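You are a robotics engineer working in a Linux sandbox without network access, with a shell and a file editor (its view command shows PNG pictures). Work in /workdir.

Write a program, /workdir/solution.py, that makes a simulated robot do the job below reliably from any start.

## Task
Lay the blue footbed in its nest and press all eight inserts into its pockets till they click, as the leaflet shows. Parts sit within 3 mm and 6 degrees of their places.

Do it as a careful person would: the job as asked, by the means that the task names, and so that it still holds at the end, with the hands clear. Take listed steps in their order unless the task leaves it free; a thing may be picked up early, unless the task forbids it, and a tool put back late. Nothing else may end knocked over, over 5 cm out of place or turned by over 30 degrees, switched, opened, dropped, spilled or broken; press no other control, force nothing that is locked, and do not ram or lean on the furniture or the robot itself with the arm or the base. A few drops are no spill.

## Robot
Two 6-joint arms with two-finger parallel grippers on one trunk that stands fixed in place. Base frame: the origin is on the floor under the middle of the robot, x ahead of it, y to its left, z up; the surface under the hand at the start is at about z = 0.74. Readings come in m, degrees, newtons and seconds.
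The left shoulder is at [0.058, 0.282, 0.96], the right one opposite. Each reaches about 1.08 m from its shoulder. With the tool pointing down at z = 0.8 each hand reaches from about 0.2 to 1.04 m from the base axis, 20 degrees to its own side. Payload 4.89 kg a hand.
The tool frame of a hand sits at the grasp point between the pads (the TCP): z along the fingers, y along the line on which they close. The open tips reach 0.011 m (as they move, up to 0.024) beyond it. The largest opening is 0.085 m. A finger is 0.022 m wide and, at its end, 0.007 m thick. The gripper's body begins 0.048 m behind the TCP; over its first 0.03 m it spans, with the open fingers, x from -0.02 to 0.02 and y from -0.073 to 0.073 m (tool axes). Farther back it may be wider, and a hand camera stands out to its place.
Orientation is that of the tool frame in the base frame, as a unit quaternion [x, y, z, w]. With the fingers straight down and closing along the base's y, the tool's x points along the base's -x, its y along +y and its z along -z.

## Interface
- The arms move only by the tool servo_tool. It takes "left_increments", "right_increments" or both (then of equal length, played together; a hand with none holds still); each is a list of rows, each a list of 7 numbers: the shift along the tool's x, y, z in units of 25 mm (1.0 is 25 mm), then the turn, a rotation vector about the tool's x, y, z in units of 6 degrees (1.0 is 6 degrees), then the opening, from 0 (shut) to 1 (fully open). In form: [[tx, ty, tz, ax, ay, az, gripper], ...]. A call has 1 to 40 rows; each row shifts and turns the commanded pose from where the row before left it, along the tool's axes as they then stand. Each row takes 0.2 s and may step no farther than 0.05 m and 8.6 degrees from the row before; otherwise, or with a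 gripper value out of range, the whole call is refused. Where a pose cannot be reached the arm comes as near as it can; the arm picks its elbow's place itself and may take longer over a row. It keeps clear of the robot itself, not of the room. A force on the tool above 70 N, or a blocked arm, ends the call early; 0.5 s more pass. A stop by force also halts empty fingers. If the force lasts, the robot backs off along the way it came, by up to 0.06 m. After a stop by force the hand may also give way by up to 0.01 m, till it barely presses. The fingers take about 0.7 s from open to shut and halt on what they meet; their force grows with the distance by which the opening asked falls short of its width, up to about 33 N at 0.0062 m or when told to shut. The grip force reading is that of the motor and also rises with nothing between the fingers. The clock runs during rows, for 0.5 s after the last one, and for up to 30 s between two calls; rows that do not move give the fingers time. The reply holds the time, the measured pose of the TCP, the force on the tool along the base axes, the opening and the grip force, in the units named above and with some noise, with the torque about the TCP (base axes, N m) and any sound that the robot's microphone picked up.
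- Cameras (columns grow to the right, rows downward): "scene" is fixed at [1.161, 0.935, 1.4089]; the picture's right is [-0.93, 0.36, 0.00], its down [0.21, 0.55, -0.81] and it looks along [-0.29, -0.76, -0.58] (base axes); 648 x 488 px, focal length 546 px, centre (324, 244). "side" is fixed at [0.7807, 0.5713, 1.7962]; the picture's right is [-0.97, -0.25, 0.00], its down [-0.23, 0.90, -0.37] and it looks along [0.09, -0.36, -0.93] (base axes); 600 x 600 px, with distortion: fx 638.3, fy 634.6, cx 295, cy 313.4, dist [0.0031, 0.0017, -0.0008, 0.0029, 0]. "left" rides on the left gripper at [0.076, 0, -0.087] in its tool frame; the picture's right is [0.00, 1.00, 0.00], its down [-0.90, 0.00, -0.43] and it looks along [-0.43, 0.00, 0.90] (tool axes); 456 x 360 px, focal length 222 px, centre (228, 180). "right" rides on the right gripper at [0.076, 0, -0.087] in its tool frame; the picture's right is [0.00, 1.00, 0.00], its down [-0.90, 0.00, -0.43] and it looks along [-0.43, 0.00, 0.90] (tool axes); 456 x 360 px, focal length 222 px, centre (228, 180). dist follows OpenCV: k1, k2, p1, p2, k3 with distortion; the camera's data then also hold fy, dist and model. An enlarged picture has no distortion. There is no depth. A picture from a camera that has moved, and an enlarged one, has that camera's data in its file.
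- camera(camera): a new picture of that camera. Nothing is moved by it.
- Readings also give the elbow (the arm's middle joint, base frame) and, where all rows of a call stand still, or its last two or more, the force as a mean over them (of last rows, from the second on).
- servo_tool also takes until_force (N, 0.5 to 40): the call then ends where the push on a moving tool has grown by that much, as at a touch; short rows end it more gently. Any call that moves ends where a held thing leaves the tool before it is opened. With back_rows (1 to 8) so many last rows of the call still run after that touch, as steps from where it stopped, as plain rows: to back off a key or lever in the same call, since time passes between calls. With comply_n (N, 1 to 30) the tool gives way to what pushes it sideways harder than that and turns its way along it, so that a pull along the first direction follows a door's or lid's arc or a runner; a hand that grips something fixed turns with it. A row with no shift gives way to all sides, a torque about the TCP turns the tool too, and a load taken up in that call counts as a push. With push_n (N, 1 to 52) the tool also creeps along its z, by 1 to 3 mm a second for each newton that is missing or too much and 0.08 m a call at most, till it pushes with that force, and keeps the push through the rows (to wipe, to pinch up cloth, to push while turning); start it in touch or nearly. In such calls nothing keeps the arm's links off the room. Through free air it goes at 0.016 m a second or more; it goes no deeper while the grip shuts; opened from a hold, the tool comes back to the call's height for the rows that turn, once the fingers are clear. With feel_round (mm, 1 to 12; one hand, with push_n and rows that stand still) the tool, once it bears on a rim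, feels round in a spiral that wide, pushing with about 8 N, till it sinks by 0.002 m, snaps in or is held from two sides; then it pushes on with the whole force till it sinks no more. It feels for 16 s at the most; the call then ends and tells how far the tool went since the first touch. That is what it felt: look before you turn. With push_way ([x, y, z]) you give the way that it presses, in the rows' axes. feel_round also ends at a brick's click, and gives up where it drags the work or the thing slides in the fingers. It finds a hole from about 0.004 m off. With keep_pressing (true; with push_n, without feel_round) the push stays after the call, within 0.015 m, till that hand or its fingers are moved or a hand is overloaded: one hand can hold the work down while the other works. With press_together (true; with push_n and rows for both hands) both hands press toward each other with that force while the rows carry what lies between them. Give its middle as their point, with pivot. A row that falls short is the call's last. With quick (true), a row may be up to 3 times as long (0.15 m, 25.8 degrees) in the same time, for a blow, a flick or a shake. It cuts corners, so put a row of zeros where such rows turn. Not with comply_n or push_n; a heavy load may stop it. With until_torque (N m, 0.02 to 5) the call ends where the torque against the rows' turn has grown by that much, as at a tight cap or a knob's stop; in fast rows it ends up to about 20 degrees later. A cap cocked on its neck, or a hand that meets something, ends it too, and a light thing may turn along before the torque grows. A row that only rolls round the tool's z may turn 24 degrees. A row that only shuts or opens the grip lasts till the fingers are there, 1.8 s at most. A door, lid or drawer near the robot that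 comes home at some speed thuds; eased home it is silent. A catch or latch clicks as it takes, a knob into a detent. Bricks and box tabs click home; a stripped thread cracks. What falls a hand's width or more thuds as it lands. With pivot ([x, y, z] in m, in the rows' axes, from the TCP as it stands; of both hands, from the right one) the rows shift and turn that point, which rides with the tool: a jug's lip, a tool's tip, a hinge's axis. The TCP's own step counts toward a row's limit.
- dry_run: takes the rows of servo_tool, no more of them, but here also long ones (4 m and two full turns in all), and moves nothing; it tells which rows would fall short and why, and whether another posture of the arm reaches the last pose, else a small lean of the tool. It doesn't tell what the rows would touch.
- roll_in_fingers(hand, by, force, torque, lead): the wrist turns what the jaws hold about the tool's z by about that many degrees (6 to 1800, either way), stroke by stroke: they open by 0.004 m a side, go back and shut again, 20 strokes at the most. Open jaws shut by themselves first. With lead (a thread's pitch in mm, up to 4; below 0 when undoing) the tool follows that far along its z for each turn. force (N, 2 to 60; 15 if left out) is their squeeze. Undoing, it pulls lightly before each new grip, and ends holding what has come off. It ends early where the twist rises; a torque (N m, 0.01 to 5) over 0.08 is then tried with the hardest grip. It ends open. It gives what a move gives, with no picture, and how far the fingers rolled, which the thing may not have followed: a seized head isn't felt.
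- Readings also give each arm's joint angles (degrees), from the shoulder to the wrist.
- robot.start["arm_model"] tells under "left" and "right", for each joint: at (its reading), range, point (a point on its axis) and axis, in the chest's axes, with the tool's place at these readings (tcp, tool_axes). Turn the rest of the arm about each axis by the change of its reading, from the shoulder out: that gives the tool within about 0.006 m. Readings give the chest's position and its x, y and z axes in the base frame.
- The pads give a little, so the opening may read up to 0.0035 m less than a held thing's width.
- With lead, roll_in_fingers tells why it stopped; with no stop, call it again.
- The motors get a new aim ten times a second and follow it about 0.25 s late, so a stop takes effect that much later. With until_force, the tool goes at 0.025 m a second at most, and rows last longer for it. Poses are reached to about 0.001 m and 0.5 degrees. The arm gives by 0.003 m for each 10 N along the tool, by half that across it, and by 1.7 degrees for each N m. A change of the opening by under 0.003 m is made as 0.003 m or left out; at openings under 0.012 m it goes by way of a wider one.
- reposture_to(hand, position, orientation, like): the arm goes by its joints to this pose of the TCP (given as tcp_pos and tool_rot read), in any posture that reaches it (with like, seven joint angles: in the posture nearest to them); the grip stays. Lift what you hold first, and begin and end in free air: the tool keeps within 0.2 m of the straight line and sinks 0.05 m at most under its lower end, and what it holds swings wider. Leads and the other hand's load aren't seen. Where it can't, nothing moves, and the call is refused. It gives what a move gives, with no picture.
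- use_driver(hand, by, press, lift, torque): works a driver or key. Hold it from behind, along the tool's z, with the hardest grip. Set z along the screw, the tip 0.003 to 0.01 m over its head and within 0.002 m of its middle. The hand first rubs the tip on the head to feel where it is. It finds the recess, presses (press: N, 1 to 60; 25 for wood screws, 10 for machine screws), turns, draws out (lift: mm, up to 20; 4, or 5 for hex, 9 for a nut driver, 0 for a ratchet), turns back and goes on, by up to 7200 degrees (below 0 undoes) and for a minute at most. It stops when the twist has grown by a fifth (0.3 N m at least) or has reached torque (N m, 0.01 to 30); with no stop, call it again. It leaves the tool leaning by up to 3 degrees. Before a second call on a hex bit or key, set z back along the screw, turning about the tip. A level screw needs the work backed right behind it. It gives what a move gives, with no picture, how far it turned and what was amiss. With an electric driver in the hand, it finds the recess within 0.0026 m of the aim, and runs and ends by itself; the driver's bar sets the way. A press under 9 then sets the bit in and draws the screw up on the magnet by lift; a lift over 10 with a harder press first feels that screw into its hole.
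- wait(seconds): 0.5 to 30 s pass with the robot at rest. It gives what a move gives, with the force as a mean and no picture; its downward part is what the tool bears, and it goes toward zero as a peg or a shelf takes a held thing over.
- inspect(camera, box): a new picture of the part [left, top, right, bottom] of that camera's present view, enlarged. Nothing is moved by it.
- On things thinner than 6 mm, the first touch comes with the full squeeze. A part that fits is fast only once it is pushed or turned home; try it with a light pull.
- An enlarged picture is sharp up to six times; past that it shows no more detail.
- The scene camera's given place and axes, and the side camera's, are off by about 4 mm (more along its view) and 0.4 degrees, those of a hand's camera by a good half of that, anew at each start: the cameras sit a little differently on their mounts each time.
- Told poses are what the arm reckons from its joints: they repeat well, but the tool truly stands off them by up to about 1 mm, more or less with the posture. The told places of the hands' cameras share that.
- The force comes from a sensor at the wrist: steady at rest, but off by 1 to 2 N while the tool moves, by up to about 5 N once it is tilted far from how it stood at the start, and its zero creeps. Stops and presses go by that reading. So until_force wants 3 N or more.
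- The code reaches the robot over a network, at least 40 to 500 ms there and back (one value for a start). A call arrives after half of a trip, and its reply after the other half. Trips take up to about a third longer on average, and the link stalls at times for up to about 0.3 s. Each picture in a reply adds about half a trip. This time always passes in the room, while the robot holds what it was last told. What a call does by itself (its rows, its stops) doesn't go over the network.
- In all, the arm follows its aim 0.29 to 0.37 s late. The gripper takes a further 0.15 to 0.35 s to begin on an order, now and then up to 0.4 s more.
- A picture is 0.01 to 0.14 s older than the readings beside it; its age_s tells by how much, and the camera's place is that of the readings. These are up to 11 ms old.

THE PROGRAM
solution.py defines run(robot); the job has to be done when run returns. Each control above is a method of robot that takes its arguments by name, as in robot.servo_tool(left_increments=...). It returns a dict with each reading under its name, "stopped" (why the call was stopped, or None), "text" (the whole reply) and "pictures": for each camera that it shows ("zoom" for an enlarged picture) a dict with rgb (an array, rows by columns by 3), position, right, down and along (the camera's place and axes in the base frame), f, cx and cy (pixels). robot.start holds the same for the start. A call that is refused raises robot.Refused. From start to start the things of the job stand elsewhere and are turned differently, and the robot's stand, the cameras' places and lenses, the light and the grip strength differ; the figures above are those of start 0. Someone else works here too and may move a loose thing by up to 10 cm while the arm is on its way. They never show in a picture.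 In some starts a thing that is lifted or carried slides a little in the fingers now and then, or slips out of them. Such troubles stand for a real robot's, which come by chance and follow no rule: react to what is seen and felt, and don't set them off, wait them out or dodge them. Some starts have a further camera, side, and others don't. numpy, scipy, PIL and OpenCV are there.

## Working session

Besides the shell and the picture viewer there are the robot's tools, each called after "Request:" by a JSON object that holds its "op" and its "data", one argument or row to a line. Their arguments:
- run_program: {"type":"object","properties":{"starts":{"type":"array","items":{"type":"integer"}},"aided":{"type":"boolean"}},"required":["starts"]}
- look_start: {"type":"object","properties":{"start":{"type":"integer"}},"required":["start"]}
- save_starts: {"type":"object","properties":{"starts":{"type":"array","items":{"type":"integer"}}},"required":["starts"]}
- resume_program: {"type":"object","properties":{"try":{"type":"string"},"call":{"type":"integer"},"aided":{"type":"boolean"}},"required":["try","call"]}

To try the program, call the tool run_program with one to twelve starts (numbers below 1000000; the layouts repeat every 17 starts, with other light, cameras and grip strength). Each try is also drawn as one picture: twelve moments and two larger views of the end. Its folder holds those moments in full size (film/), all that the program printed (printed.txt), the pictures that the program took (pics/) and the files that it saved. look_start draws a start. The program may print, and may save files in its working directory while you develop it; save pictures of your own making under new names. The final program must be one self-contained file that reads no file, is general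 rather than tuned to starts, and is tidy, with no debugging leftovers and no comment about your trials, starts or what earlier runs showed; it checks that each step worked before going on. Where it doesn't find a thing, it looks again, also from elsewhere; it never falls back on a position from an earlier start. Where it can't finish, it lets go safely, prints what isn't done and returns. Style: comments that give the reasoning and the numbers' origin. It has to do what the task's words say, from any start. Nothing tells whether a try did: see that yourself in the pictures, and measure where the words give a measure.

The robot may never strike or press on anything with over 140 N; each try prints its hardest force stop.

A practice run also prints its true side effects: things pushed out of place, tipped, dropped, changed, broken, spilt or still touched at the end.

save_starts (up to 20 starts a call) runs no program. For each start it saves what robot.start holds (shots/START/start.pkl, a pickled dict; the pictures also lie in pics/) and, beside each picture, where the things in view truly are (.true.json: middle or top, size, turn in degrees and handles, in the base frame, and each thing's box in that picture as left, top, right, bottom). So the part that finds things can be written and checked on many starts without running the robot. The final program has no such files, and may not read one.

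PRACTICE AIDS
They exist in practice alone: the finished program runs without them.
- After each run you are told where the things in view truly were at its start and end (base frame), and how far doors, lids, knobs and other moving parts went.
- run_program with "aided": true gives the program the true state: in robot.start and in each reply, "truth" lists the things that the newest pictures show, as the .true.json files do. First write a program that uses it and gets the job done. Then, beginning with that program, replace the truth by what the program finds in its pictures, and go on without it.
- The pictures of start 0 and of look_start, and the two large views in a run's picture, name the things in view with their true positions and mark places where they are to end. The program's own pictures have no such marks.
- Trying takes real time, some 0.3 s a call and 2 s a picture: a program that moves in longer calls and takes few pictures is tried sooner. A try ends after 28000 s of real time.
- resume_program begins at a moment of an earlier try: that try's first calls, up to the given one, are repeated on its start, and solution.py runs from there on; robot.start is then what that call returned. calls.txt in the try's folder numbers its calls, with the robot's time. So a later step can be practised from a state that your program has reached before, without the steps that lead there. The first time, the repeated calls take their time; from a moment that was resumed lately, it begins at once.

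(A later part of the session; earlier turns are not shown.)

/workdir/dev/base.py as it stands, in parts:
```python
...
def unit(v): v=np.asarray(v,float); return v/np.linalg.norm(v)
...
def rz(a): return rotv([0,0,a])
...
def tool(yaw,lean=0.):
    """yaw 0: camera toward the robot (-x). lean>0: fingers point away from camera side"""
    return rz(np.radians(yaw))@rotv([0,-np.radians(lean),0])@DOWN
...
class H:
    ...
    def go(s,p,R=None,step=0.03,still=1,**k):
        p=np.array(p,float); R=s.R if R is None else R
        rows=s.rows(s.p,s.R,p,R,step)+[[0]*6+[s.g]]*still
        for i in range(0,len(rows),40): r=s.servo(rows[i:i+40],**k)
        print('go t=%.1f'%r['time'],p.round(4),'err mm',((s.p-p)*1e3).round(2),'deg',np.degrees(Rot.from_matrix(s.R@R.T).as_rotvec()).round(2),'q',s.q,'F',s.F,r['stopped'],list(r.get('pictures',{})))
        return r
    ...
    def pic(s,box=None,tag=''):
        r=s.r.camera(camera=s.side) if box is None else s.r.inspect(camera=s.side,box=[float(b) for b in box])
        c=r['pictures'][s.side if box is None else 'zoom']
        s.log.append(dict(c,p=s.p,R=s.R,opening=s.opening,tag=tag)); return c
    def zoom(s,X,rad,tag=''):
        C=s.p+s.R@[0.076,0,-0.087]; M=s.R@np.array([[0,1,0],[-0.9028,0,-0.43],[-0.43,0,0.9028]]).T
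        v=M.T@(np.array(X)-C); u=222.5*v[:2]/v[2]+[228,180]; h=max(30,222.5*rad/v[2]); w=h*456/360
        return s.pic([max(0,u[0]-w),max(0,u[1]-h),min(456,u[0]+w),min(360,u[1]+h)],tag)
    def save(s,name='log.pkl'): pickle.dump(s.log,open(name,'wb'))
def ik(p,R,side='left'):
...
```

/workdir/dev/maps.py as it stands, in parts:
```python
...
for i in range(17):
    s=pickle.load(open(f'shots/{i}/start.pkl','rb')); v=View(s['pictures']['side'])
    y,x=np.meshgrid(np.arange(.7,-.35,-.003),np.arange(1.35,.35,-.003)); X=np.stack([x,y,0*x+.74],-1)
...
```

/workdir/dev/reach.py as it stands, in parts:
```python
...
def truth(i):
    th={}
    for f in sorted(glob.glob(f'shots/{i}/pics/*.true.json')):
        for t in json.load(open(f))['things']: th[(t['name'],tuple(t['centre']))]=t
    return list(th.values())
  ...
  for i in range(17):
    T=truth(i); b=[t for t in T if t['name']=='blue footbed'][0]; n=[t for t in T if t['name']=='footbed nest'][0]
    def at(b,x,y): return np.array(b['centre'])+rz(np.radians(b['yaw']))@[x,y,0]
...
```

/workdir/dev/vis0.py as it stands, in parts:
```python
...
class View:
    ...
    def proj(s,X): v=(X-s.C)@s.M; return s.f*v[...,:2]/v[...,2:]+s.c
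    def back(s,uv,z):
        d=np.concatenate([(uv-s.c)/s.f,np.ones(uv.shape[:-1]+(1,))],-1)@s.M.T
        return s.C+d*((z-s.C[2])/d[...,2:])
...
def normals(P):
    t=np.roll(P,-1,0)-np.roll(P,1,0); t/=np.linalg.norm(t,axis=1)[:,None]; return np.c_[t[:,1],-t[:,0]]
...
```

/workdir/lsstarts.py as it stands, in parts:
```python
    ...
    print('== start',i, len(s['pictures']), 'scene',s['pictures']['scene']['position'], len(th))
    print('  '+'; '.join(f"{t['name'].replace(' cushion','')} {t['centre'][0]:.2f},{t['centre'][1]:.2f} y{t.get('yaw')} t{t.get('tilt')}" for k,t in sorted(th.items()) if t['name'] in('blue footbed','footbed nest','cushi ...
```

View /tmp/a.png

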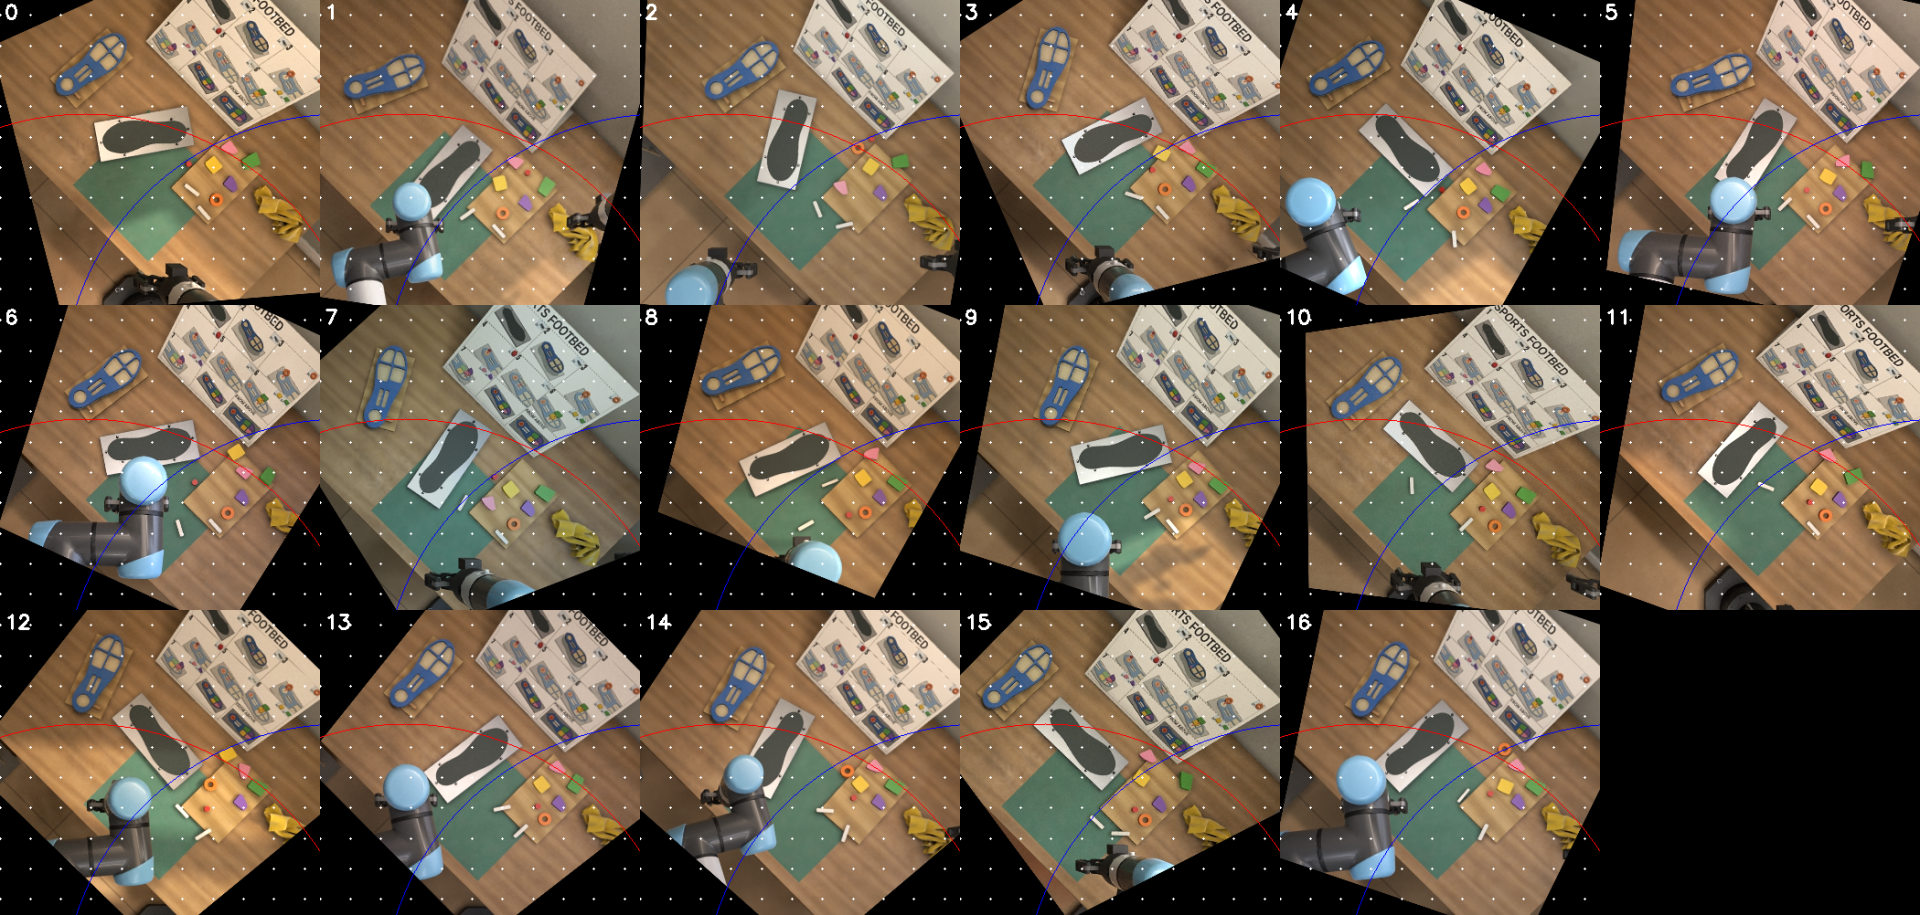

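Request:
{"op": "save_starts", "data": {
  "starts": [17,18,19,20,21,22,23,24,25,26,27,28,29,30,31,32,33,34,35,36]
}}

```text
shots/17: start.pkl, pics/000_scene.true.json, pics/000_right.true.json, pics/000_left.true.json, pics/000_side.true.json
shots/18: start.pkl, pics/000_scene.true.json, pics/000_right.true.json, pics/000_left.true.json, pics/000_side.true.json
shots/19: start.pkl, pics/000_scene.true.json, pics/000_right.true.json, pics/000_left.true.json, pics/000_side.true.json
shots/20: start.pkl, pics/000_scene.true.json, pics/000_right.true.json, pics/000_left.true.json, pics/000_side.true.json
shots/21: start.pkl, pics/000_scene.true.json, pics/000_right.true.json, pics/000_left.true.json, pics/000_side.true.json
shots/22: start.pkl, pics/000_scene.true.json, pics/000_right.true.json, pics/000_left.true.json, pics/000_side.true.json
shots/23: start.pkl, pics/000_scene.true.json, pics/000_right.true.json, pics/000_left.true.json, pics/000_side.true.json
shots/24: start.pkl, pics/000_scene.true.json, pics/000_right.true.json, pics/000_left.true.json, pics/000_side.true.json
shots/25: start.pkl, pics/000_scene.true.json, pics/000_right.true.json, pics/000_left.true.json, pics/000_side.true.json
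shots/26: start.pkl, pics/000_scene.true.json, pics/000_right.true.json, pics/000_left.true.json, pics/000_side.true.json
shots/27: start.pkl, pics/000_scene.true.json, pics/000_right.true.json, pics/000_left.true.json, pics/000_side.true.json
shots/28: start.pkl, pics/000_scene.true.json, pics/000_right.true.json, pics/000_left.true.json, pics/000_side.true.json
shots/29: start.pkl, pics/000_scene.true.json, pics/000_right.true.json, pics/000_left.true.json, pics/000_side.true.json
shots/30: start.pkl, pics/000_scene.true.json, pics/000_right.true.json, pics/000_left.true.json, pics/000_side.true.json
shots/31: start.pkl, pics/000_scene.true.json, pics/000_right.true.json, pics/000_left.true.json, pics/000_side.true.json
shots/32: start.pkl, pics/000_scene.true.json, pics/000_right.true.json, pics/000_left.true.json, pics/000_side.true.json
shots/33: start.pkl, pics/000_scene.true.json, pics/000_right.true.json, pics/000_left.true.json, pics/000_side.true.json
shots/34: start.pkl, pics/000_scene.true.json, pics/000_right.true.json, pics/000_left.true.json, pics/000_side.true.json
shots/35: start.pkl, pics/000_scene.true.json, pics/000_right.true.json, pics/000_left.true.json, pics/000_side.true.json
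shots/36: start.pkl, pics/000_scene.true.json, pics/000_right.true.json, pics/000_left.true.json, pics/000_side.true.json
```

```bash
cd /workdir; cat > dev/colstat.py <<'E'
import sys,json,glob; sys.path.insert(0,'dev')
from vis0 import *
from reach import truth
D={}; rows=[]
for i in range(37):
    s=pickle.load(open(f'shots/{i}/start.pkl','rb')); T=truth(i)
    b=[t for t in T if t['name']=='cushion board'][0]; bc=np.array(b['centre'])
    if i>16: print(i,list(s['pictures']),[ (t['centre'][:2],t['yaw']) for t in T if t['name']=='footbed nest'],end=' ') if i in(17,18,34) or 'side' not in s['pictures'] else 0
    for c,p in s['pictures'].items():
        v=View(p); seen=json.load(open(f'shots/{i}/pics/000_{c}.true.json'))['things']; pts=[]
        for t in seen:
            n=t['name']; X=np.array(t['centre'])
            if n=='yellow cloth': pts.append(('cloth',X+[0,0,.02])); continue
            X=X+[0,0,t['size'][2]/2]; R=rz(np.radians(t['yaw']))
            if n=='heel ring': X=X+R@[.015,0,0]
            if n=='blue footbed': pts.append(('floor',X+R@[.047,.022,-.006])); X=X+R@[.005,0,0]
            if n=='footbed nest': pts.append(('plate',X+R@[-.04,-.047,-.011])); X=X-[0,0,.011]
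            if n=='cushion board': X=X+R@[.06,-.11,0]
            pts.append((n,X))
        pts+=[('mat',bc+[-.16,.25,-.004]),('table',bc+[-.2,-.06,-.004]),('table',bc+[.18,.52,-.004])]
        for n,X in pts:
            u=v.proj(X).round().astype(int)
            if 2<u[0]<v.rgb.shape[1]-3 and 2<u[1]<v.rgb.shape[0]-3:
                col=v.rgb[u[1]-1:u[1]+2,u[0]-1:u[0]+2].reshape(-1,3).astype(float)
                if col.std(0).max()<7 and col.max()>45: D.setdefault(n,[]).append((col.mean(0),c,i))
im=np.full((1000,1300,3),255,np.uint8)
for k,(n,L) in enumerate(D.items()):
    C=np.array([l[0] for l in L]); hsv=cv2.cvtColor((C/255).astype(np.float32)[None],cv2.COLOR_RGB2HSV)[0]; h=(hsv[:,0]+60)%360-60
    print(f'\n{n:20s}',len(L),'H',np.percentile(h,[4,50,96]).round(),'S',np.percentile(hsv[:,1],[4,50,96]).round(2),'V',np.percentile(hsv[:,2],[4,50,96]).round(2),end='')
    f=np.log(C+4); a=f[:,0]-f[:,1]; b=f[:,2]-f[:,1]
    for x,y,c in zip(a,b,C): cv2.circle(im,(int(400+x*450),int(380-y*350)),3,tuple(map(int,(c*220/c.max())[::-1])),-1)
    cv2.putText(im,n[:12],(int(400+np.median(a)*450),int(380-np.median(b)*350)),0,.5,(0,0,0),1)
cv2.imwrite('/tmp/a.png',im)
E
python3 dev/colstat.py
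```

```text
17 ['scene', 'right', 'left', 'side'] [([0.911, 0.235], 100.0)] 18 ['scene', 'right', 'left', 'side'] [([0.778, 0.281], 140.0)] 34 ['scene', 'right', 'left', 'side'] [([0.911, 0.235], 100.0)] 
plate                125 H [ 17.  30. 242.] S [0.02 0.11 0.23] V [0.34 0.54 0.94]
footbed nest         125 H [ 45.  75. 170.] S [0.06 0.11 0.21] V [0.2  0.26 0.37]
floor                80 H [33. 37. 44.] S [0.21 0.33 0.42] V [0.5  0.69 0.87]
blue footbed         92 H [214. 216. 218.] S [0.47 0.54 0.61] V [0.36 0.48 0.67]
pink toe cushion     125 H [-21.  -8.  -0.] S [0.24 0.39 0.44] V [0.6  0.83 1.  ]
mat                  114 H [ 71. 142. 183.] S [0.21 0.27 0.33] V [0.32 0.42 0.62]
table                210 H [26. 29. 33.] S [0.3  0.46 0.55] V [0.36 0.51 0.71]
arch rib             169 H [17. 33. 88.] S [0.02 0.12 0.23] V [0.68 0.88 1.  ]
green ball cushion   131 H [ 93. 100. 108.] S [0.46 0.54 0.6 ] V [0.39 0.53 0.72]
yellow ball cushion  119 H [40. 44. 51.] S [0.59 0.73 0.81] V [0.65 0.85 1.  ]
purple toe cushion   133 H [265. 281. 297.] S [0.32 0.39 0.44] V [0.43 0.58 0.78]
cushion board        91 H [27. 34. 38.] S [0.07 0.43 0.52] V [0.51 0.72 0.97]
heel ring            70 H [16. 23. 27.] S [0.36 0.69 0.79] V [0.55 0.85 1.  ]
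heel plug            89 H [1. 4. 7.] S [0.55 0.69 0.77] V [0.54 0.74 0.89]
cloth                52 H [39. 41. 45.] S [0.61 0.7  0.79] V [0.46 0.61 0.81]
```

View /tmp/a.png

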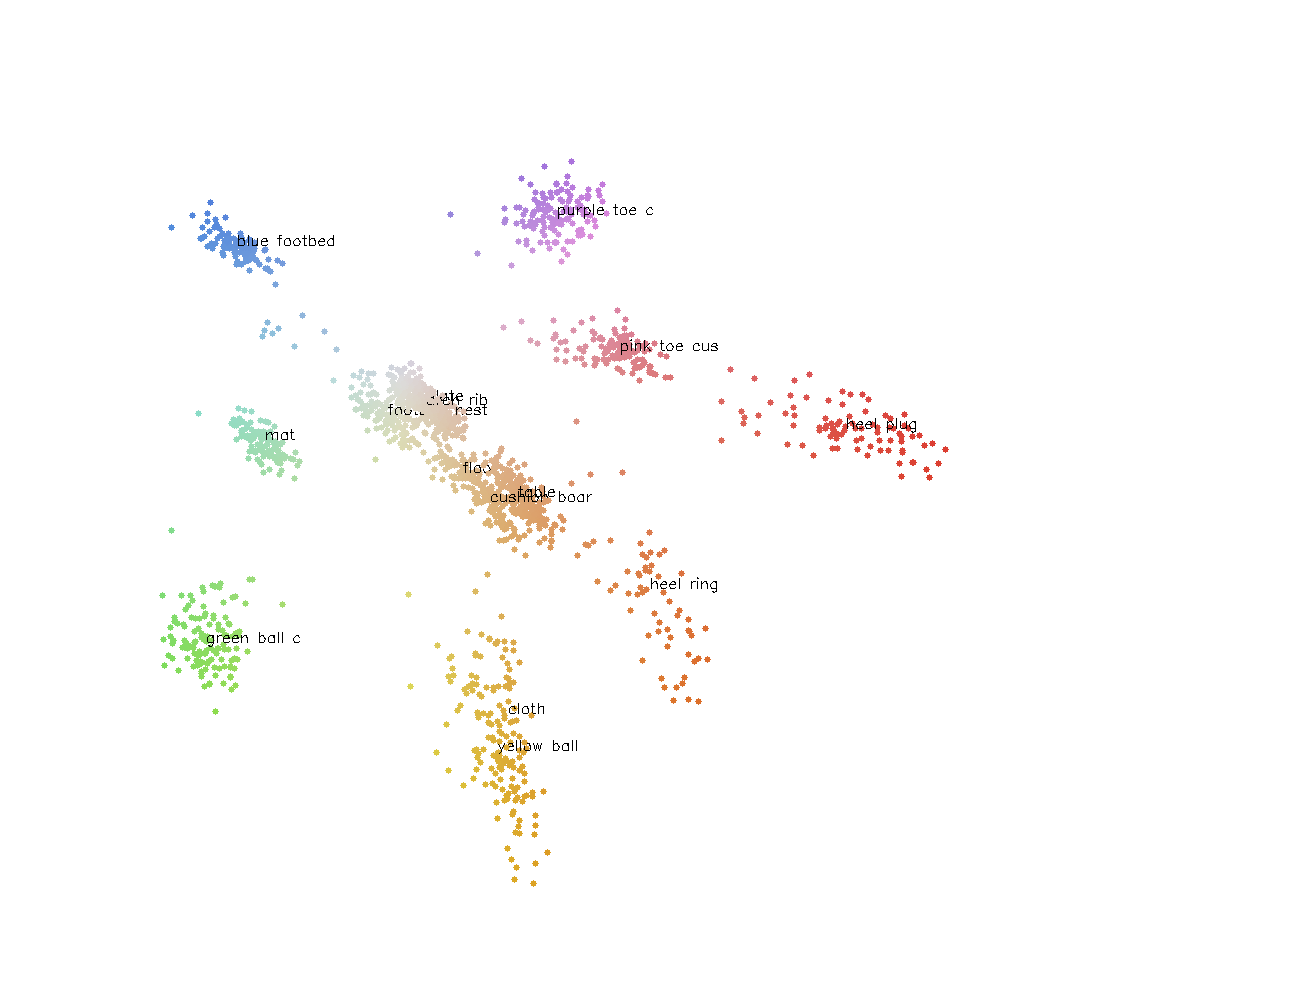

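```bash
cd /workdir; cat > dev/gen_shapes.py <<'E'
import sys; sys.path.insert(0,'dev')
from vis0 import *
from scipy.ndimage import gaussian_filter1d
import textwrap
S,pose,cal=pickle.load(open('dev/shapes0.pkl','rb'))
def straighten(P):
    N=normals(gaussian_filter1d(P,1.5,axis=0,mode='wrap')); num=den=0
    for ax,sg in ((0,-1),(0,1),(1,1),(1,-1)):
        m=N[:,ax]*sg>np.cos(np.radians(3))
        if m.sum()<8: continue
        a=P[m,1-ax]; b=P[m,ax]; c=np.polyfit(a,b,1); r=(b-np.polyval(c,a)).std()
        ang=c[0]*(1 if ax else -1); print('   edge',ax,sg,m.sum(),round(np.degrees(ang),2),round(r*1e3,3))
        if ax==0 or (abs(np.ptp(a))>.03 and r<4e-5): w=a.var()*m.sum(); num+=w*ang; den+=w
    P=P@rz(-num/den)[:2,:2].T; return P-(P.max(0)+P.min(0))/2
def simp(P,eps,sm=1):
    P=2*gaussian_filter1d(P,sm,axis=0,mode='wrap')-gaussian_filter1d(P,sm*2**.5,axis=0,mode='wrap')
    return cv2.approxPolyDP((P*1e3).astype(np.float32)[:,None],eps,True)[:,0]
def fmt(k,Q): return '\n'.join(textwrap.wrap(' '.join(f'{x:.1f},{y:.1f}' for x,y in Q),92))
if __name__=='__main__':
  for k in ('rib','green','yellow','purple','pink'):
    print(k); P=straighten(S[k]); Q=simp(P,.07); print(len(Q),np.ptp(P,axis=0)*1e3); print(fmt(k,Q))
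  P=S['sole']; Q=simp(P,.12); print(len(Q)); print(fmt('sole',Q))
E
python3 dev/gen_shapes.py
```

```text
rib
   edge 1 1 58 0.0 0.016
   edge 1 -1 58 0.03 0.015
31 [55.77529041 11.89722067]
-27.8,2.6 -27.8,-2.3 -27.7,-3.1 -27.4,-3.8 -27.0,-4.5 -26.5,-5.0 -25.9,-5.5 -25.1,-5.8
-24.3,-5.9 24.0,-5.9 24.8,-5.9 25.5,-5.7 26.3,-5.4 26.9,-4.9 27.4,-4.3 27.7,-3.6 27.8,-2.8
27.9,2.2 27.8,3.0 27.5,3.8 27.0,4.5 26.5,5.1 25.8,5.5 25.1,5.8 24.3,5.9 -24.1,5.9 -25.6,5.6
-26.3,5.3 -26.9,4.8 -27.4,4.1 -27.6,3.4
green
   edge 0 -1 27 -0.95 0.014
   edge 0 1 37 -1.09 0.031
   edge 1 -1 51 -0.97 0.028
46 [53.84062034 41.92396234]
26.0,18.6 24.9,19.9 24.2,20.3 23.4,20.7 22.6,20.9 21.8,20.9 18.5,20.8 16.1,20.6 5.6,19.2
1.6,18.5 -21.4,13.1 -23.9,12.6 -24.6,12.4 -25.3,11.9 -25.9,11.4 -26.3,10.7 -26.6,9.9
-26.8,8.3 -26.9,6.6 -26.9,-14.5 -26.7,-16.2 -26.4,-17.8 -26.1,-18.5 -25.6,-19.2 -25.0,-19.7
-24.4,-20.2 -23.6,-20.5 -22.9,-20.7 -21.2,-20.9 -1.7,-20.9 1.6,-21.0 9.7,-20.8 21.1,-21.0
21.9,-20.9 23.5,-20.5 24.2,-20.2 24.8,-19.7 25.9,-18.5 26.2,-17.9 26.7,-16.3 26.8,-14.7
26.7,-11.5 26.9,-4.9 26.8,9.7 26.9,16.3 26.7,17.1
yellow
   edge 0 -1 32 -0.33 0.016
   edge 0 1 33 -0.74 0.014
   edge 1 1 41 -0.58 0.013
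   edge 1 -1 15 -0.84 0.18
37 [45.84315772 40.26726838]
-21.5,18.4 -22.0,17.7 -22.4,17.0 -22.6,16.2 -22.9,14.7 -22.8,-11.9 -22.7,-13.5 -22.3,-15.1
-22.0,-15.9 -21.5,-16.6 -20.9,-17.1 -18.6,-18.1 -17.0,-18.6 -11.4,-19.3 -5.8,-19.7 6.3,-20.1
18.4,-19.2 20.0,-18.7 20.7,-18.3 21.9,-17.2 22.3,-16.5 22.5,-15.7 22.8,-13.3 22.9,14.1
22.7,15.7 22.3,17.2 21.9,17.9 20.8,19.0 20.1,19.4 19.4,19.7 17.8,20.0 17.0,20.1 -17.0,20.1
-18.6,19.9 -19.4,19.8 -20.2,19.4 -20.9,19.0
purple
   edge 0 -1 31 0.19 0.017
   edge 0 1 11 -0.27 0.031
   edge 1 -1 40 -0.11 0.022
34 [44.5788358  36.85764843]
-21.4,16.6 -21.8,15.9 -22.0,15.1 -22.3,13.5 -22.1,-12.9 -22.0,-14.5 -21.8,-15.3 -21.4,-16.0
-20.3,-17.2 -19.6,-17.7 -18.8,-18.0 -18.0,-18.2 -16.4,-18.3 16.5,-18.4 18.1,-18.3 19.7,-17.8
20.4,-17.4 21.4,-16.2 22.0,-14.7 22.3,-13.1 22.3,-3.2 21.9,-1.7 21.3,-0.2 20.9,0.5 20.4,1.1
14.2,6.6 12.8,7.4 7.0,10.6 -12.2,17.7 -13.8,18.0 -17.9,18.4 -18.7,18.4 -19.5,18.2 -20.2,17.7
pink
   edge 0 -1 32 -0.15 0.016
   edge 1 1 41 -0.3 0.013
37 [44.89069471 38.31537943]
-21.7,-16.5 -20.7,-17.8 -20.2,-18.4 -19.6,-18.8 -18.8,-19.1 -18.0,-19.2 -16.4,-19.0
-14.1,-18.4 -4.2,-14.6 0.9,-12.1 4.3,-10.0 13.7,-3.6 19.1,1.2 20.7,3.0 21.1,3.7 22.2,5.9
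22.4,6.7 22.4,7.5 21.9,14.8 21.6,16.4 21.2,17.1 20.8,17.7 20.1,18.2 19.4,18.6 18.6,18.8
17.0,19.1 -16.2,19.2 -17.9,19.0 -18.7,18.9 -20.2,18.2 -20.8,17.7 -21.8,16.4 -22.1,15.7
-22.3,14.9 -22.4,13.3 -22.4,-13.4 -22.2,-15.0
80
137.2,1.3 137.1,7.1 136.5,11.0 135.4,14.8 133.1,20.3 131.1,23.7 128.8,26.9 126.1,29.8
121.6,33.7 116.6,37.0 111.2,39.8 103.6,43.0 95.9,45.8 88.0,48.0 82.0,49.2 75.9,50.0
69.8,50.3 61.6,50.0 51.4,48.8 43.3,47.3 17.1,41.7 3.0,39.1 -7.2,37.7 -17.5,37.0 -27.7,37.1
-37.9,38.2 -44.0,39.1 -72.3,44.2 -82.5,45.5 -86.6,45.8 -90.7,45.8 -98.9,45.3 -102.9,44.8
-108.7,43.3 -112.5,41.8 -116.1,40.0 -121.0,36.8 -125.5,32.9 -128.1,30.0 -130.5,27.0
-133.4,22.0 -135.5,16.7 -135.9,14.9 -136.2,11.4 -136.0,6.1 -135.3,2.4 -134.7,0.7 -132.3,-4.5
-129.0,-9.3 -125.0,-13.6 -120.3,-17.3 -115.1,-20.4 -109.5,-22.7 -103.6,-24.4 -97.6,-25.6
-85.3,-27.0 -62.8,-28.6 -50.6,-30.3 -32.6,-34.2 3.2,-43.4 19.3,-47.1 27.4,-48.6 35.5,-49.8
47.8,-50.8 56.1,-50.9 64.3,-50.4 72.4,-49.4 80.4,-47.8 88.3,-45.6 96.0,-42.9 103.4,-39.5
108.7,-36.6 115.5,-32.1 120.3,-28.5 126.2,-23.0 130.2,-18.4 133.3,-13.5 135.7,-8.1
136.7,-4.4 137.0,-2.5
```

```bash
cd /workdir; python3 - <<'E'
import sys; sys.path.insert(0,'dev')
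from vis0 import *
s=pickle.load(open('shots/0/start.pkl','rb')); v=View(s['pictures']['scene'])
print(v.back(np.array([[272,133],[537,181],[463,487],[0,358.],[146,338],[265,217],[62,310]]),.74).round(3), v.back(np.array([[425,127.]]),0))
E
cat > dev/e5.py <<'E'
def run(robot):
    h=H(robot); r=H(robot,'right')
    r.go([0.36,-0.36,1.08])
    T={}
    def note(rr):
        for t in rr.get('truth',[]): T[(t['name'],tuple(t['centre']))]=t
    note(robot.start)
    for p,l in (([0.62,0.12,1.08],-8),([0.80,0.05,1.05],0),([0.88,0.38,1.05],10)):
        h.go(p,tool(0,l),step=0.045); h.pic(tag='survey')
    rr=robot.camera(camera='scene'); note(rr); h.log.append(dict(rr['pictures']['scene'],tag='scene'))
    note(robot.camera(camera='left'))
    things=list(T.values())
    for t in things:
        if t.get('size',[1])[0]>.06: continue
        X=np.array(t['centre']); d=X[:2]-[.06,.42]; yaw=np.degrees(np.arctan2(d[1],d[0])); u=np.r_[unit(d),0]; n=np.cross([0,0,1],u)
        for sgn in (-1,1):
            R=tool(yaw); p=X-u*0.025+n*0.04*sgn+[0,0,0.09]
            while ik(p,R)[0]>0.80: p=p-u*0.005
            h.go(p,R,step=0.045)
            if sgn<0: h.pic(tag=t['name']+' wide')
            h.zoom(X,0.045,t['name']); h.log[-1]['truth']=t
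    h.log.append(dict(tag='truth',things=things))
    print([t for t in things if 'leaflet' in t['name'] or 'board' in t['name']])
    h.save()
E
cat dev/base.py dev/e5.py > solution.py; sed -i "s/^        print('go t=/        if r['stopped']: print('go t=/" solution.py
```

```text
[[ 0.773 -0.507  0.74 ]
 [ 0.236  0.003  0.74 ]
 [ 0.853  0.634  0.74 ]
 [ 1.435  0.175  0.74 ]
 [ 1.208  0.213  0.74 ]
 [ 0.916 -0.079  0.74 ]
 [ 1.341  0.088  0.74 ]] [[-0.58081497 -1.84759614  0.        ]]
```

Request:
{"op": "run_program", "data": {
  "starts": [1,2,4,6,8,12,15,16],
  "aided": true
}}

```text
start 1: the program ran to its end; ended at 37 s after 49 calls; force stops 0; side effects: none; picture: runs/008_start1/film.png
truly, at the start (base frame, m): footbed nest middle [0.778, 0.281, 0.751], turned 140.0 degrees; blue footbed middle [1.079, 0.482, 0.76], turned -68.0 degrees; heel ring middle [0.646, 0.1, 0.752], turned -156.0 degrees; arch rib middle [0.644, 0.214, 0.75], turned 124.0 degrees; arch rib middle [0.588, 0.114, 0.752], turned -138.0 degrees; green ball cushion middle [0.733, -0.039, 0.752], turned -37.0 degrees; yellow ball cushion middle [0.744, 0.109, 0.752], turned 14.0 degrees; purple toe cushion middle [0.68, 0.023, 0.752], turned -130.0 degrees; pink toe cushion middle [0.818, 0.06, 0.752], turned 45.0 degrees; heel plug middle [0.779, 0.02, 0.754], turned -173.0 degrees; yellow cloth middle [0.585, -0.131, 0.756], its own corners [[0.551, -0.103, 0.759], [0.491, -0.2, 0.741], [0.587, -0.065, 0.751], [0.66, -0.106, 0.745]], 23% lying open; cushion board middle [0.695, 0.069, 0.744], turned -135.0 degrees
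truly, at the end (base frame, m): footbed nest middle [0.778, 0.281, 0.751], turned 140.0 degrees; blue footbed middle [1.079, 0.482, 0.76], turned -68.0 degrees; heel ring middle [0.646, 0.1, 0.752], turned -156.0 degrees; arch rib middle [0.644, 0.214, 0.75], turned 124.0 degrees; arch rib middle [0.588, 0.114, 0.752], turned -138.0 degrees; green ball cushion middle [0.733, -0.039, 0.752], turned -37.0 degrees; yellow ball cushion middle [0.744, 0.109, 0.752], turned 14.0 degrees; purple toe cushion middle [0.68, 0.023, 0.752], turned -130.0 degrees; pink toe cushion middle [0.818, 0.06, 0.752], turned 45.0 degrees; heel plug middle [0.779, 0.02, 0.754], turned -173.0 degrees; cushion board middle [0.695, 0.069, 0.744], turned -135.0 degrees; footbed leaflet middle [1.063, 0.083, 0.873], turned -135.0 degrees; yellow cloth middle [0.585, -0.131, 0.756], its own corners [[0.551, -0.103, 0.759], [0.491, -0.2, 0.741], [0.587, -0.065, 0.751], [0.66, -0.106, 0.745]], 23% lying open; bearing board middle [0.543, 0.037, 0.479], turned -135.0 degrees
[{'name': 'cushion board', 'centre': [0.695, 0.069, 0.744], 'size': [0.17, 0.25, 0.008], 'yaw': -135.0, 'tilt': 0, 'foot_top_z': [0.74, 0.748]}, {'name': 'footbed board', 'centre': [1.079, 0.482, 0.748], 'size': [0.13, 0.25, 0.016], 'yaw': -158.0, 'tilt': 0, 'foot_top_z': [0.74, 0.756]}, {'name': 'footbed leaflet', 'centre': [1.063, 0.083, 0.873], 'size': [0.42, 0.193, 0.265], 'yaw': -135.0, 'tilt': 0, 'foot_top_z': [0.74, 1.005]}]

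start 2: the program ran to its end; ended at 58 s after 49 calls; force stops 0; side effects: none; picture: runs/008_start2/film.png
truly, at the start (base frame, m): footbed nest middle [0.892, 0.221, 0.751], turned 166.0 degrees; blue footbed middle [1.107, 0.361, 0.76], turned -53.0 degrees; heel ring middle [0.864, -0.01, 0.744], turned -38.0 degrees; arch rib middle [0.664, 0.123, 0.744], turned -159.0 degrees; arch rib middle [0.612, 0.036, 0.75], turned -77.0 degrees; green ball cushion middle [0.819, -0.144, 0.75], turned -84.0 degrees; yellow ball cushion middle [0.8, -0.05, 0.752], turned -35.0 degrees; purple toe cushion middle [0.716, -0.083, 0.752], turned -130.0 degrees; pink toe cushion middle [0.731, 0.048, 0.752], turned -167.0 degrees; heel plug middle [0.893, -0.053, 0.746], turned -86.0 degrees; yellow cloth middle [0.621, -0.237, 0.756], its own corners [[0.586, -0.209, 0.759], [0.526, -0.306, 0.741], [0.622, -0.171, 0.751], [0.695, -0.212, 0.745]], 23% lying open; cushion board middle [0.73, -0.037, 0.744], turned -135.0 degrees
truly, at the end (base frame, m): footbed nest middle [0.892, 0.221, 0.751], turned 166.0 degrees; blue footbed middle [1.107, 0.361, 0.76], turned -53.0 degrees; heel ring middle [0.864, -0.01, 0.744], turned -38.0 degrees; arch rib middle [0.664, 0.123, 0.744], turned -159.0 degrees; arch rib middle [0.612, 0.036, 0.75], turned -77.0 degrees; green ball cushion middle [0.819, -0.144, 0.75], turned -84.0 degrees; yellow ball cushion middle [0.8, -0.05, 0.752], turned -35.0 degrees; purple toe cushion middle [0.716, -0.083, 0.752], turned -130.0 degrees; pink toe cushion middle [0.731, 0.048, 0.752], turned -167.0 degrees; heel plug middle [0.893, -0.053, 0.746], turned -86.0 degrees; cushion board middle [0.73, -0.037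, 0.744], turned -135.0 degrees; footbed leaflet middle [1.106, -0.018, 0.873], turned -134.0 degrees; yellow cloth middle [0.621, -0.237, 0.756], its own corners [[0.586, -0.209, 0.759], [0.526, -0.306, 0.741], [0.622, -0.171, 0.751], [0.695, -0.212, 0.745]], 23% lying open; footbed board middle [1.107, 0.361, 0.748], turned -143.0 degrees
[{'name': 'cushion board', 'centre': [0.73, -0.037, 0.744], 'size': [0.17, 0.25, 0.008], 'yaw': -135.0, 'tilt': 0, 'foot_top_z': [0.74, 0.748]}, {'name': 'footbed board', 'centre': [1.107, 0.361, 0.748], 'size': [0.13, 0.25, 0.016], 'yaw': -143.0, 'tilt': 0, 'foot_top_z': [0.74, 0.756]}]

start 4: the program ran to its end; ended at 58 s after 49 calls; force stops 0; side effects: none; picture: runs/008_start4/film.png
truly, at the start (base frame, m): footbed nest middle [0.861, 0.284, 0.751], turned -135.0 degrees; blue footbed middle [1.116, 0.471, 0.76], turned -57.0 degrees; heel ring middle [0.656, 0.099, 0.752], turned 49.0 degrees; arch rib middle [0.683, 0.266, 0.744], turned -58.0 degrees; arch rib middle [0.571, 0.128, 0.751], turned 8.0 degrees; green ball cushion middle [0.722, -0.022, 0.752], turned -128.0 degrees; yellow ball cushion middle [0.741, 0.083, 0.752], turned -141.0 degrees; purple toe cushion middle [0.68, 0.023, 0.752], turned -130.0 degrees; pink toe cushion middle [0.792, 0.033, 0.752], turned -144.0 degrees; heel plug middle [0.73, 0.166, 0.749], turned 149.0 degrees; yellow cloth middle [0.585, -0.131, 0.756], its own corners [[0.551, -0.103, 0.759], [0.491, -0.2, 0.741], [0.587, -0.065, 0.751], [0.66, -0.106, 0.745]], 23% lying open; cushion board middle [0.695, 0.069, 0.744], turned -135.0 degrees
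truly, at the end (base frame, m): footbed nest middle [0.861, 0.284, 0.751], turned -135.0 degrees; blue footbed middle [1.116, 0.471, 0.76], turned -57.0 degrees; heel ring middle [0.656, 0.099, 0.752], turned 49.0 degrees; arch rib middle [0.683, 0.266, 0.744], turned -58.0 degrees; arch rib middle [0.571, 0.128, 0.751], turned 8.0 degrees; green ball cushion middle [0.722, -0.022, 0.752], turned -128.0 degrees; yellow ball cushion middle [0.741, 0.083, 0.752], turned -141.0 degrees; purple toe cushion middle [0.68, 0.023, 0.752], turned -130.0 degrees; pink toe cushion middle [0.792, 0.033, 0.752], turned -144.0 degrees; heel plug middle [0.73, 0.166, 0.749], turned 149.0 degrees; cushion board middle [0.695, 0.069, 0.744], turned -135.0 degrees; footbed leaflet middle [1.063, 0.083, 0.873], turned -135.0 degrees; yellow cloth middle [0.585, -0.131, 0.756], its own corners [[0.551, -0.103, 0.759], [0.491, -0.2, 0.741], [0.587, -0.065, 0.751], [0.66, -0.106, 0.745]], 23% lying open; bearing board middle [0.543, 0.037, 0.479], turned -135.0 degrees
[{'name': 'cushion board', 'centre': [0.695, 0.069, 0.744], 'size': [0.17, 0.25, 0.008], 'yaw': -135.0, 'tilt': 0, 'foot_top_z': [0.74, 0.748]}, {'name': 'footbed board', 'centre': [1.116, 0.471, 0.748], 'size': [0.13, 0.25, 0.016], 'yaw': -147.0, 'tilt': 0, 'foot_top_z': [0.74, 0.756]}, {'name': 'footbed leaflet', 'centre': [1.063, 0.083, 0.873], 'size': [0.42, 0.193, 0.265], 'yaw': -135.0, 'tilt': 0, 'foot_top_z': [0.74, 1.005]}]

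start 6: the program ran to its end; ended at 59 s after 49 calls; force stops 0; side effects: none; picture: runs/008_start6/film.png
truly, at the start (base frame, m): footbed nest middle [0.879, 0.219, 0.751], turned -79.0 degrees; blue footbed middle [1.091, 0.361, 0.76], turned -52.0 degrees; heel ring middle [0.665, -0.033, 0.752], turned -135.0 degrees; arch rib middle [0.616, 0.121, 0.744], turned 16.0 degrees; arch rib middle [0.623, 0.008, 0.752], turned -138.0 degrees; green ball cushion middle [0.785, -0.164, 0.752], turned 138.0 degrees; yellow ball cushion middle [0.862, -0.06, 0.752], turned -57.0 degrees; purple toe cushion middle [0.716, -0.083, 0.752], turned -130.0 degrees; pink toe cushion middle [0.802, -0.086, 0.752], turned 47.0 degrees; heel plug middle [0.765, 0.072, 0.746], turned 28.0 degrees; yellow cloth middle [0.621, -0.237, 0.756], its own corners [[0.586, -0.209, 0.759], [0.526, -0.306, 0.741], [0.622, -0.171, 0.751], [0.695, -0.212, 0.745]], 23% lying open; cushion board middle [0.73, -0.037, 0.744], turned -135.0 degrees
truly, at the end (base frame, m): footbed nest middle [0.879, 0.219, 0.751], turned -79.0 degrees; blue footbed middle [1.091, 0.361, 0.76], turned -52.0 degrees; heel ring middle [0.665, -0.033, 0.752], turned -135.0 degrees; arch rib middle [0.616, 0.121, 0.744], turned 16.0 degrees; arch rib middle [0.623, 0.008, 0.752], turned -138.0 degrees; green ball cushion middle [0.785, -0.164, 0.752], turned 138.0 degrees; yellow ball cushion middle [0.862, -0.06, 0.752], turned -57.0 degrees; purple toe cushion middle [0.716, -0.083, 0.752], turned -130.0 degrees; pink toe cushion middle [0.802, -0.086, 0.752], turned 47.0 degrees; heel plug middle [0.765, 0.072, 0.746], turned 28.0 degrees; cushion board middle [0.73, -0.037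, 0.744], turned -135.0 degrees; footbed leaflet middle [1.098, -0.023, 0.873], turned -135.0 degrees; yellow cloth middle [0.621, -0.237, 0.756], its own corners [[0.586, -0.209, 0.759], [0.526, -0.306, 0.741], [0.622, -0.171, 0.751], [0.695, -0.212, 0.745]], 23% lying open; footbed board middle [1.091, 0.361, 0.748], turned -142.0 degrees; bearing board middle [0.578, -0.069, 0.479], turned -135.0 degrees
[{'name': 'cushion board', 'centre': [0.73, -0.037, 0.744], 'size': [0.17, 0.25, 0.008], 'yaw': -135.0, 'tilt': 0, 'foot_top_z': [0.74, 0.748]}, {'name': 'footbed board', 'centre': [1.091, 0.361, 0.748], 'size': [0.13, 0.25, 0.016], 'yaw': -142.0, 'tilt': 0, 'foot_top_z': [0.74, 0.756]}]

start 8: the program ran to its end; ended at 64 s after 49 calls; force stops 0; side effects: none; picture: runs/008_start8/film.png
truly, at the start (base frame, m): footbed nest middle [0.843, 0.211, 0.751], turned -65.0 degrees; blue footbed middle [1.119, 0.366, 0.76], turned -63.0 degrees; heel ring middle [0.669, -0.03, 0.752], turned -136.0 degrees; arch rib middle [0.628, 0.16, 0.744], turned 120.0 degrees; arch rib middle [0.766, 0.082, 0.746], turned 112.0 degrees; green ball cushion middle [0.769, -0.134, 0.752], turned -128.0 degrees; yellow ball cushion middle [0.781, -0.022, 0.752], turned -142.0 degrees; purple toe cushion middle [0.719, -0.082, 0.752], turned -131.0 degrees; pink toe cushion middle [0.864, -0.05, 0.752], turned 80.0 degrees; heel plug middle [0.661, 0.023, 0.754], turned 128.0 degrees; yellow cloth middle [0.621, -0.237, 0.756], its own corners [[0.586, -0.209, 0.759], [0.526, -0.306, 0.741], [0.622, -0.171, 0.751], [0.695, -0.212, 0.745]], 23% lying open; cushion board middle [0.735, -0.036, 0.744], turned -136.0 degrees
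truly, at the end (base frame, m): footbed nest middle [0.843, 0.211, 0.751], turned -65.0 degrees; blue footbed middle [1.119, 0.366, 0.76], turned -63.0 degrees; heel ring middle [0.669, -0.03, 0.752], turned -136.0 degrees; arch rib middle [0.628, 0.16, 0.744], turned 120.0 degrees; arch rib middle [0.766, 0.082, 0.746], turned 112.0 degrees; green ball cushion middle [0.769, -0.134, 0.752], turned -128.0 degrees; yellow ball cushion middle [0.781, -0.022, 0.752], turned -142.0 degrees; purple toe cushion middle [0.719, -0.082, 0.752], turned -131.0 degrees; pink toe cushion middle [0.864, -0.05, 0.752], turned 80.0 degrees; heel plug middle [0.661, 0.023, 0.754], turned 128.0 degrees; cushion board middle [0.735, -0.036, 0.744], turned -136.0 degrees; yellow cloth middle [0.621, -0.237, 0.756], its own corners [[0.586, -0.209, 0.759], [0.526, -0.306, 0.741], [0.622, -0.171, 0.751], [0.695, -0.212, 0.745]], 23% lying open; bearing board middle [0.578, -0.069, 0.479], turned -135.0 degrees; footbed leaflet middle [1.098, -0.023, 0.873], turned -135.0 degrees; orange thumb nut middle [0.445, -0.078, 0.491], turned -135.0 degrees
[{'name': 'cushion board', 'centre': [0.735, -0.036, 0.744], 'size': [0.17, 0.25, 0.008], 'yaw': -136.0, 'tilt': 0, 'foot_top_z': [0.74, 0.748]}, {'name': 'footbed board', 'centre': [1.119, 0.366, 0.748], 'size': [0.13, 0.25, 0.016], 'yaw': -153.0, 'tilt': 0, 'foot_top_z': [0.74, 0.756]}]

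start 12: the program ran to its end; ended at 43 s after 49 calls; force stops 0; side effects: none; picture: runs/008_start12/film.png
truly, at the start (base frame, m): footbed nest middle [0.913, 0.187, 0.751], turned -140.0 degrees; blue footbed middle [1.125, 0.377, 0.76], turned -26.0 degrees; heel ring middle [0.773, 0.018, 0.752], turned -144.0 degrees; arch rib middle [0.687, 0.108, 0.744], turned -137.0 degrees; arch rib middle [0.612, 0.041, 0.75], turned -55.0 degrees; green ball cushion middle [0.767, -0.134, 0.752], turned -127.0 degrees; yellow ball cushion middle [0.87, -0.04, 0.75], turned -63.0 degrees; purple toe cushion middle [0.716, -0.083, 0.752], turned -130.0 degrees; pink toe cushion middle [0.816, -0.086, 0.752], turned 159.0 degrees; heel plug middle [0.694, 0.03, 0.754], turned -153.0 degrees; yellow cloth middle [0.621, -0.237, 0.756], its own corners [[0.586, -0.209, 0.759], [0.526, -0.306, 0.741], [0.622, -0.171, 0.751], [0.695, -0.212, 0.745]], 23% lying open; cushion board middle [0.73, -0.037, 0.744], turned -135.0 degrees
truly, at the end (base frame, m): footbed nest middle [0.913, 0.187, 0.751], turned -140.0 degrees; blue footbed middle [1.125, 0.377, 0.76], turned -26.0 degrees; heel ring middle [0.773, 0.018, 0.752], turned -144.0 degrees; arch rib middle [0.687, 0.108, 0.744], turned -137.0 degrees; arch rib middle [0.612, 0.041, 0.75], turned -55.0 degrees; green ball cushion middle [0.767, -0.134, 0.752], turned -127.0 degrees; yellow ball cushion middle [0.87, -0.04, 0.75], turned -63.0 degrees; purple toe cushion middle [0.716, -0.083, 0.752], turned -130.0 degrees; pink toe cushion middle [0.816, -0.086, 0.752], turned 159.0 degrees; heel plug middle [0.694, 0.03, 0.754], turned -153.0 degrees; cushion board middle [0.73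, -0.037, 0.744], turned -135.0 degrees; yellow cloth middle [0.621, -0.237, 0.756], its own corners [[0.586, -0.209, 0.759], [0.526, -0.306, 0.741], [0.622, -0.171, 0.751], [0.695, -0.212, 0.745]], 23% lying open; bearing board middle [0.578, -0.069, 0.479], turned -135.0 degrees; footbed leaflet middle [1.098, -0.024, 0.873], turned -135.0 degrees
[{'name': 'cushion board', 'centre': [0.73, -0.037, 0.744], 'size': [0.17, 0.25, 0.008], 'yaw': -135.0, 'tilt': 0, 'foot_top_z': [0.74, 0.748]}, {'name': 'footbed board', 'centre': [1.125, 0.377, 0.748], 'size': [0.13, 0.25, 0.016], 'yaw': -116.0, 'tilt': 0, 'foot_top_z': [0.74, 0.756]}]

start 15: the program ran to its end; ended at 39 s after 49 calls; force stops 0; side effects: none; picture: runs/008_start15/film.png
truly, at the start (base frame, m): footbed nest middle [0.912, 0.313, 0.751], turned -134.0 degrees; blue footbed middle [1.118, 0.516, 0.76], turned -46.0 degrees; heel ring middle [0.665, 0.109, 0.752], turned -135.0 degrees; arch rib middle [0.657, 0.261, 0.744], turned -134.0 degrees; arch rib middle [0.622, 0.187, 0.75], turned 89.0 degrees; green ball cushion middle [0.79, -0.023, 0.751], turned -16.0 degrees; yellow ball cushion middle [0.798, 0.121, 0.752], turned -127.0 degrees; purple toe cushion middle [0.716, 0.058, 0.752], turned -130.0 degrees; pink toe cushion middle [0.866, 0.098, 0.751], turned -159.0 degrees; heel plug middle [0.698, 0.142, 0.754], turned 76.0 degrees; yellow cloth middle [0.621, -0.096, 0.756], its own corners [[0.586, -0.068, 0.759], [0.526, -0.165, 0.741], [0.622, -0.03, 0.751], [0.695, -0.07, 0.745]], 23% lying open; cushion board middle [0.73, 0.104, 0.744], turned -135.0 degrees
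truly, at the end (base frame, m): footbed nest middle [0.912, 0.313, 0.751], turned -134.0 degrees; blue footbed middle [1.118, 0.516, 0.76], turned -46.0 degrees; heel ring middle [0.665, 0.109, 0.752], turned -135.0 degrees; arch rib middle [0.657, 0.261, 0.744], turned -134.0 degrees; arch rib middle [0.622, 0.187, 0.75], turned 89.0 degrees; green ball cushion middle [0.79, -0.023, 0.751], turned -16.0 degrees; yellow ball cushion middle [0.798, 0.121, 0.752], turned -127.0 degrees; purple toe cushion middle [0.716, 0.058, 0.752], turned -130.0 degrees; pink toe cushion middle [0.866, 0.098, 0.751], turned -159.0 degrees; heel plug middle [0.698, 0.142, 0.754], turned 76.0 degrees; cushion board middle [0.73, 0.104, 0.744], turned -135.0 degrees; yellow cloth middle [0.621, -0.096, 0.756], its own corners [[0.586, -0.068, 0.759], [0.526, -0.165, 0.741], [0.622, -0.03, 0.751], [0.695, -0.07, 0.745]], 23% lying open; footbed leaflet middle [1.063, 0.082, 0.873], turned -134.0 degrees; bearing board middle [0.578, 0.072, 0.479], turned -135.0 degrees; bridge bar middle [0.516, 0.003, 0.487], turned -135.0 degrees; blue cap bearing middle [0.575, -0.056, 0.492], turned -135.0 degrees
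[{'name': 'cushion board', 'centre': [0.73, 0.104, 0.744], 'size': [0.17, 0.25, 0.008], 'yaw': -135.0, 'tilt': 0, 'foot_top_z': [0.74, 0.748]}, {'name': 'footbed board', 'centre': [1.118, 0.517, 0.748], 'size': [0.13, 0.25, 0.016], 'yaw': -136.0, 'tilt': 0, 'foot_top_z': [0.74, 0.756]}, {'name': 'footbed leaflet', 'centre': [1.063, 0.082, 0.873], 'size': [0.42, 0.193, 0.265], 'yaw': -134.0, 'tilt': 0, 'foot_top_z': [0.74, 1.005]}]

start 16: the program ran to its end; ended at 41 s after 49 calls; force stops 0; side effects: none; picture: runs/008_start16/film.png
truly, at the start (base frame, m): footbed nest middle [0.897, 0.234, 0.751], turned -47.0 degrees; blue footbed middle [1.103, 0.36, 0.76], turned -32.0 degrees; heel ring middle [0.888, -0.038, 0.744], turned 61.0 degrees; arch rib middle [0.737, 0.096, 0.746], turned -40.0 degrees; arch rib middle [0.618, 0.033, 0.751], turned 156.0 degrees; green ball cushion middle [0.767, -0.134, 0.752], turned -127.0 degrees; yellow ball cushion middle [0.764, -0.037, 0.752], turned -114.0 degrees; purple toe cushion middle [0.716, -0.083, 0.752], turned -130.0 degrees; pink toe cushion middle [0.827, -0.074, 0.752], turned -144.0 degrees; heel plug middle [0.741, 0.011, 0.754], turned 76.0 degrees; yellow cloth middle [0.621, -0.237, 0.756], its own corners [[0.586, -0.209, 0.759], [0.526, -0.306, 0.741], [0.622, -0.171, 0.751], [0.695, -0.212, 0.745]], 23% lying open; cushion board middle [0.73, -0.037, 0.744], turned -135.0 degrees
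truly, at the end (base frame, m): footbed nest middle [0.897, 0.234, 0.751], turned -47.0 degrees; blue footbed middle [1.103, 0.36, 0.76], turned -32.0 degrees; heel ring middle [0.888, -0.038, 0.744], turned 61.0 degrees; arch rib middle [0.737, 0.096, 0.746], turned -40.0 degrees; arch rib middle [0.618, 0.033, 0.751], turned 156.0 degrees; green ball cushion middle [0.767, -0.134, 0.752], turned -127.0 degrees; yellow ball cushion middle [0.764, -0.037, 0.752], turned -114.0 degrees; purple toe cushion middle [0.716, -0.083, 0.752], turned -130.0 degrees; pink toe cushion middle [0.827, -0.074, 0.752], turned -144.0 degrees; heel plug middle [0.741, 0.011, 0.754], turned 76.0 degrees; cushion board middle [0.73, -0.037, 0.744], turned -135.0 degrees; yellow cloth middle [0.621, -0.237, 0.756], its own corners [[0.586, -0.209, 0.759], [0.526, -0.306, 0.741], [0.622, -0.171, 0.751], [0.695, -0.212, 0.745]], 23% lying open; footbed leaflet middle [1.098, -0.023, 0.873], turned -135.0 degrees; bearing board middle [0.578, -0.069, 0.479], turned -135.0 degrees
[{'name': 'cushion board', 'centre': [0.73, -0.037, 0.744], 'size': [0.17, 0.25, 0.008], 'yaw': -135.0, 'tilt': 0, 'foot_top_z': [0.74, 0.748]}, {'name': 'footbed board', 'centre': [1.103, 0.36, 0.748], 'size': [0.13, 0.25, 0.016], 'yaw': -122.0, 'tilt': 0, 'foot_top_z': [0.74, 0.756]}]
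```

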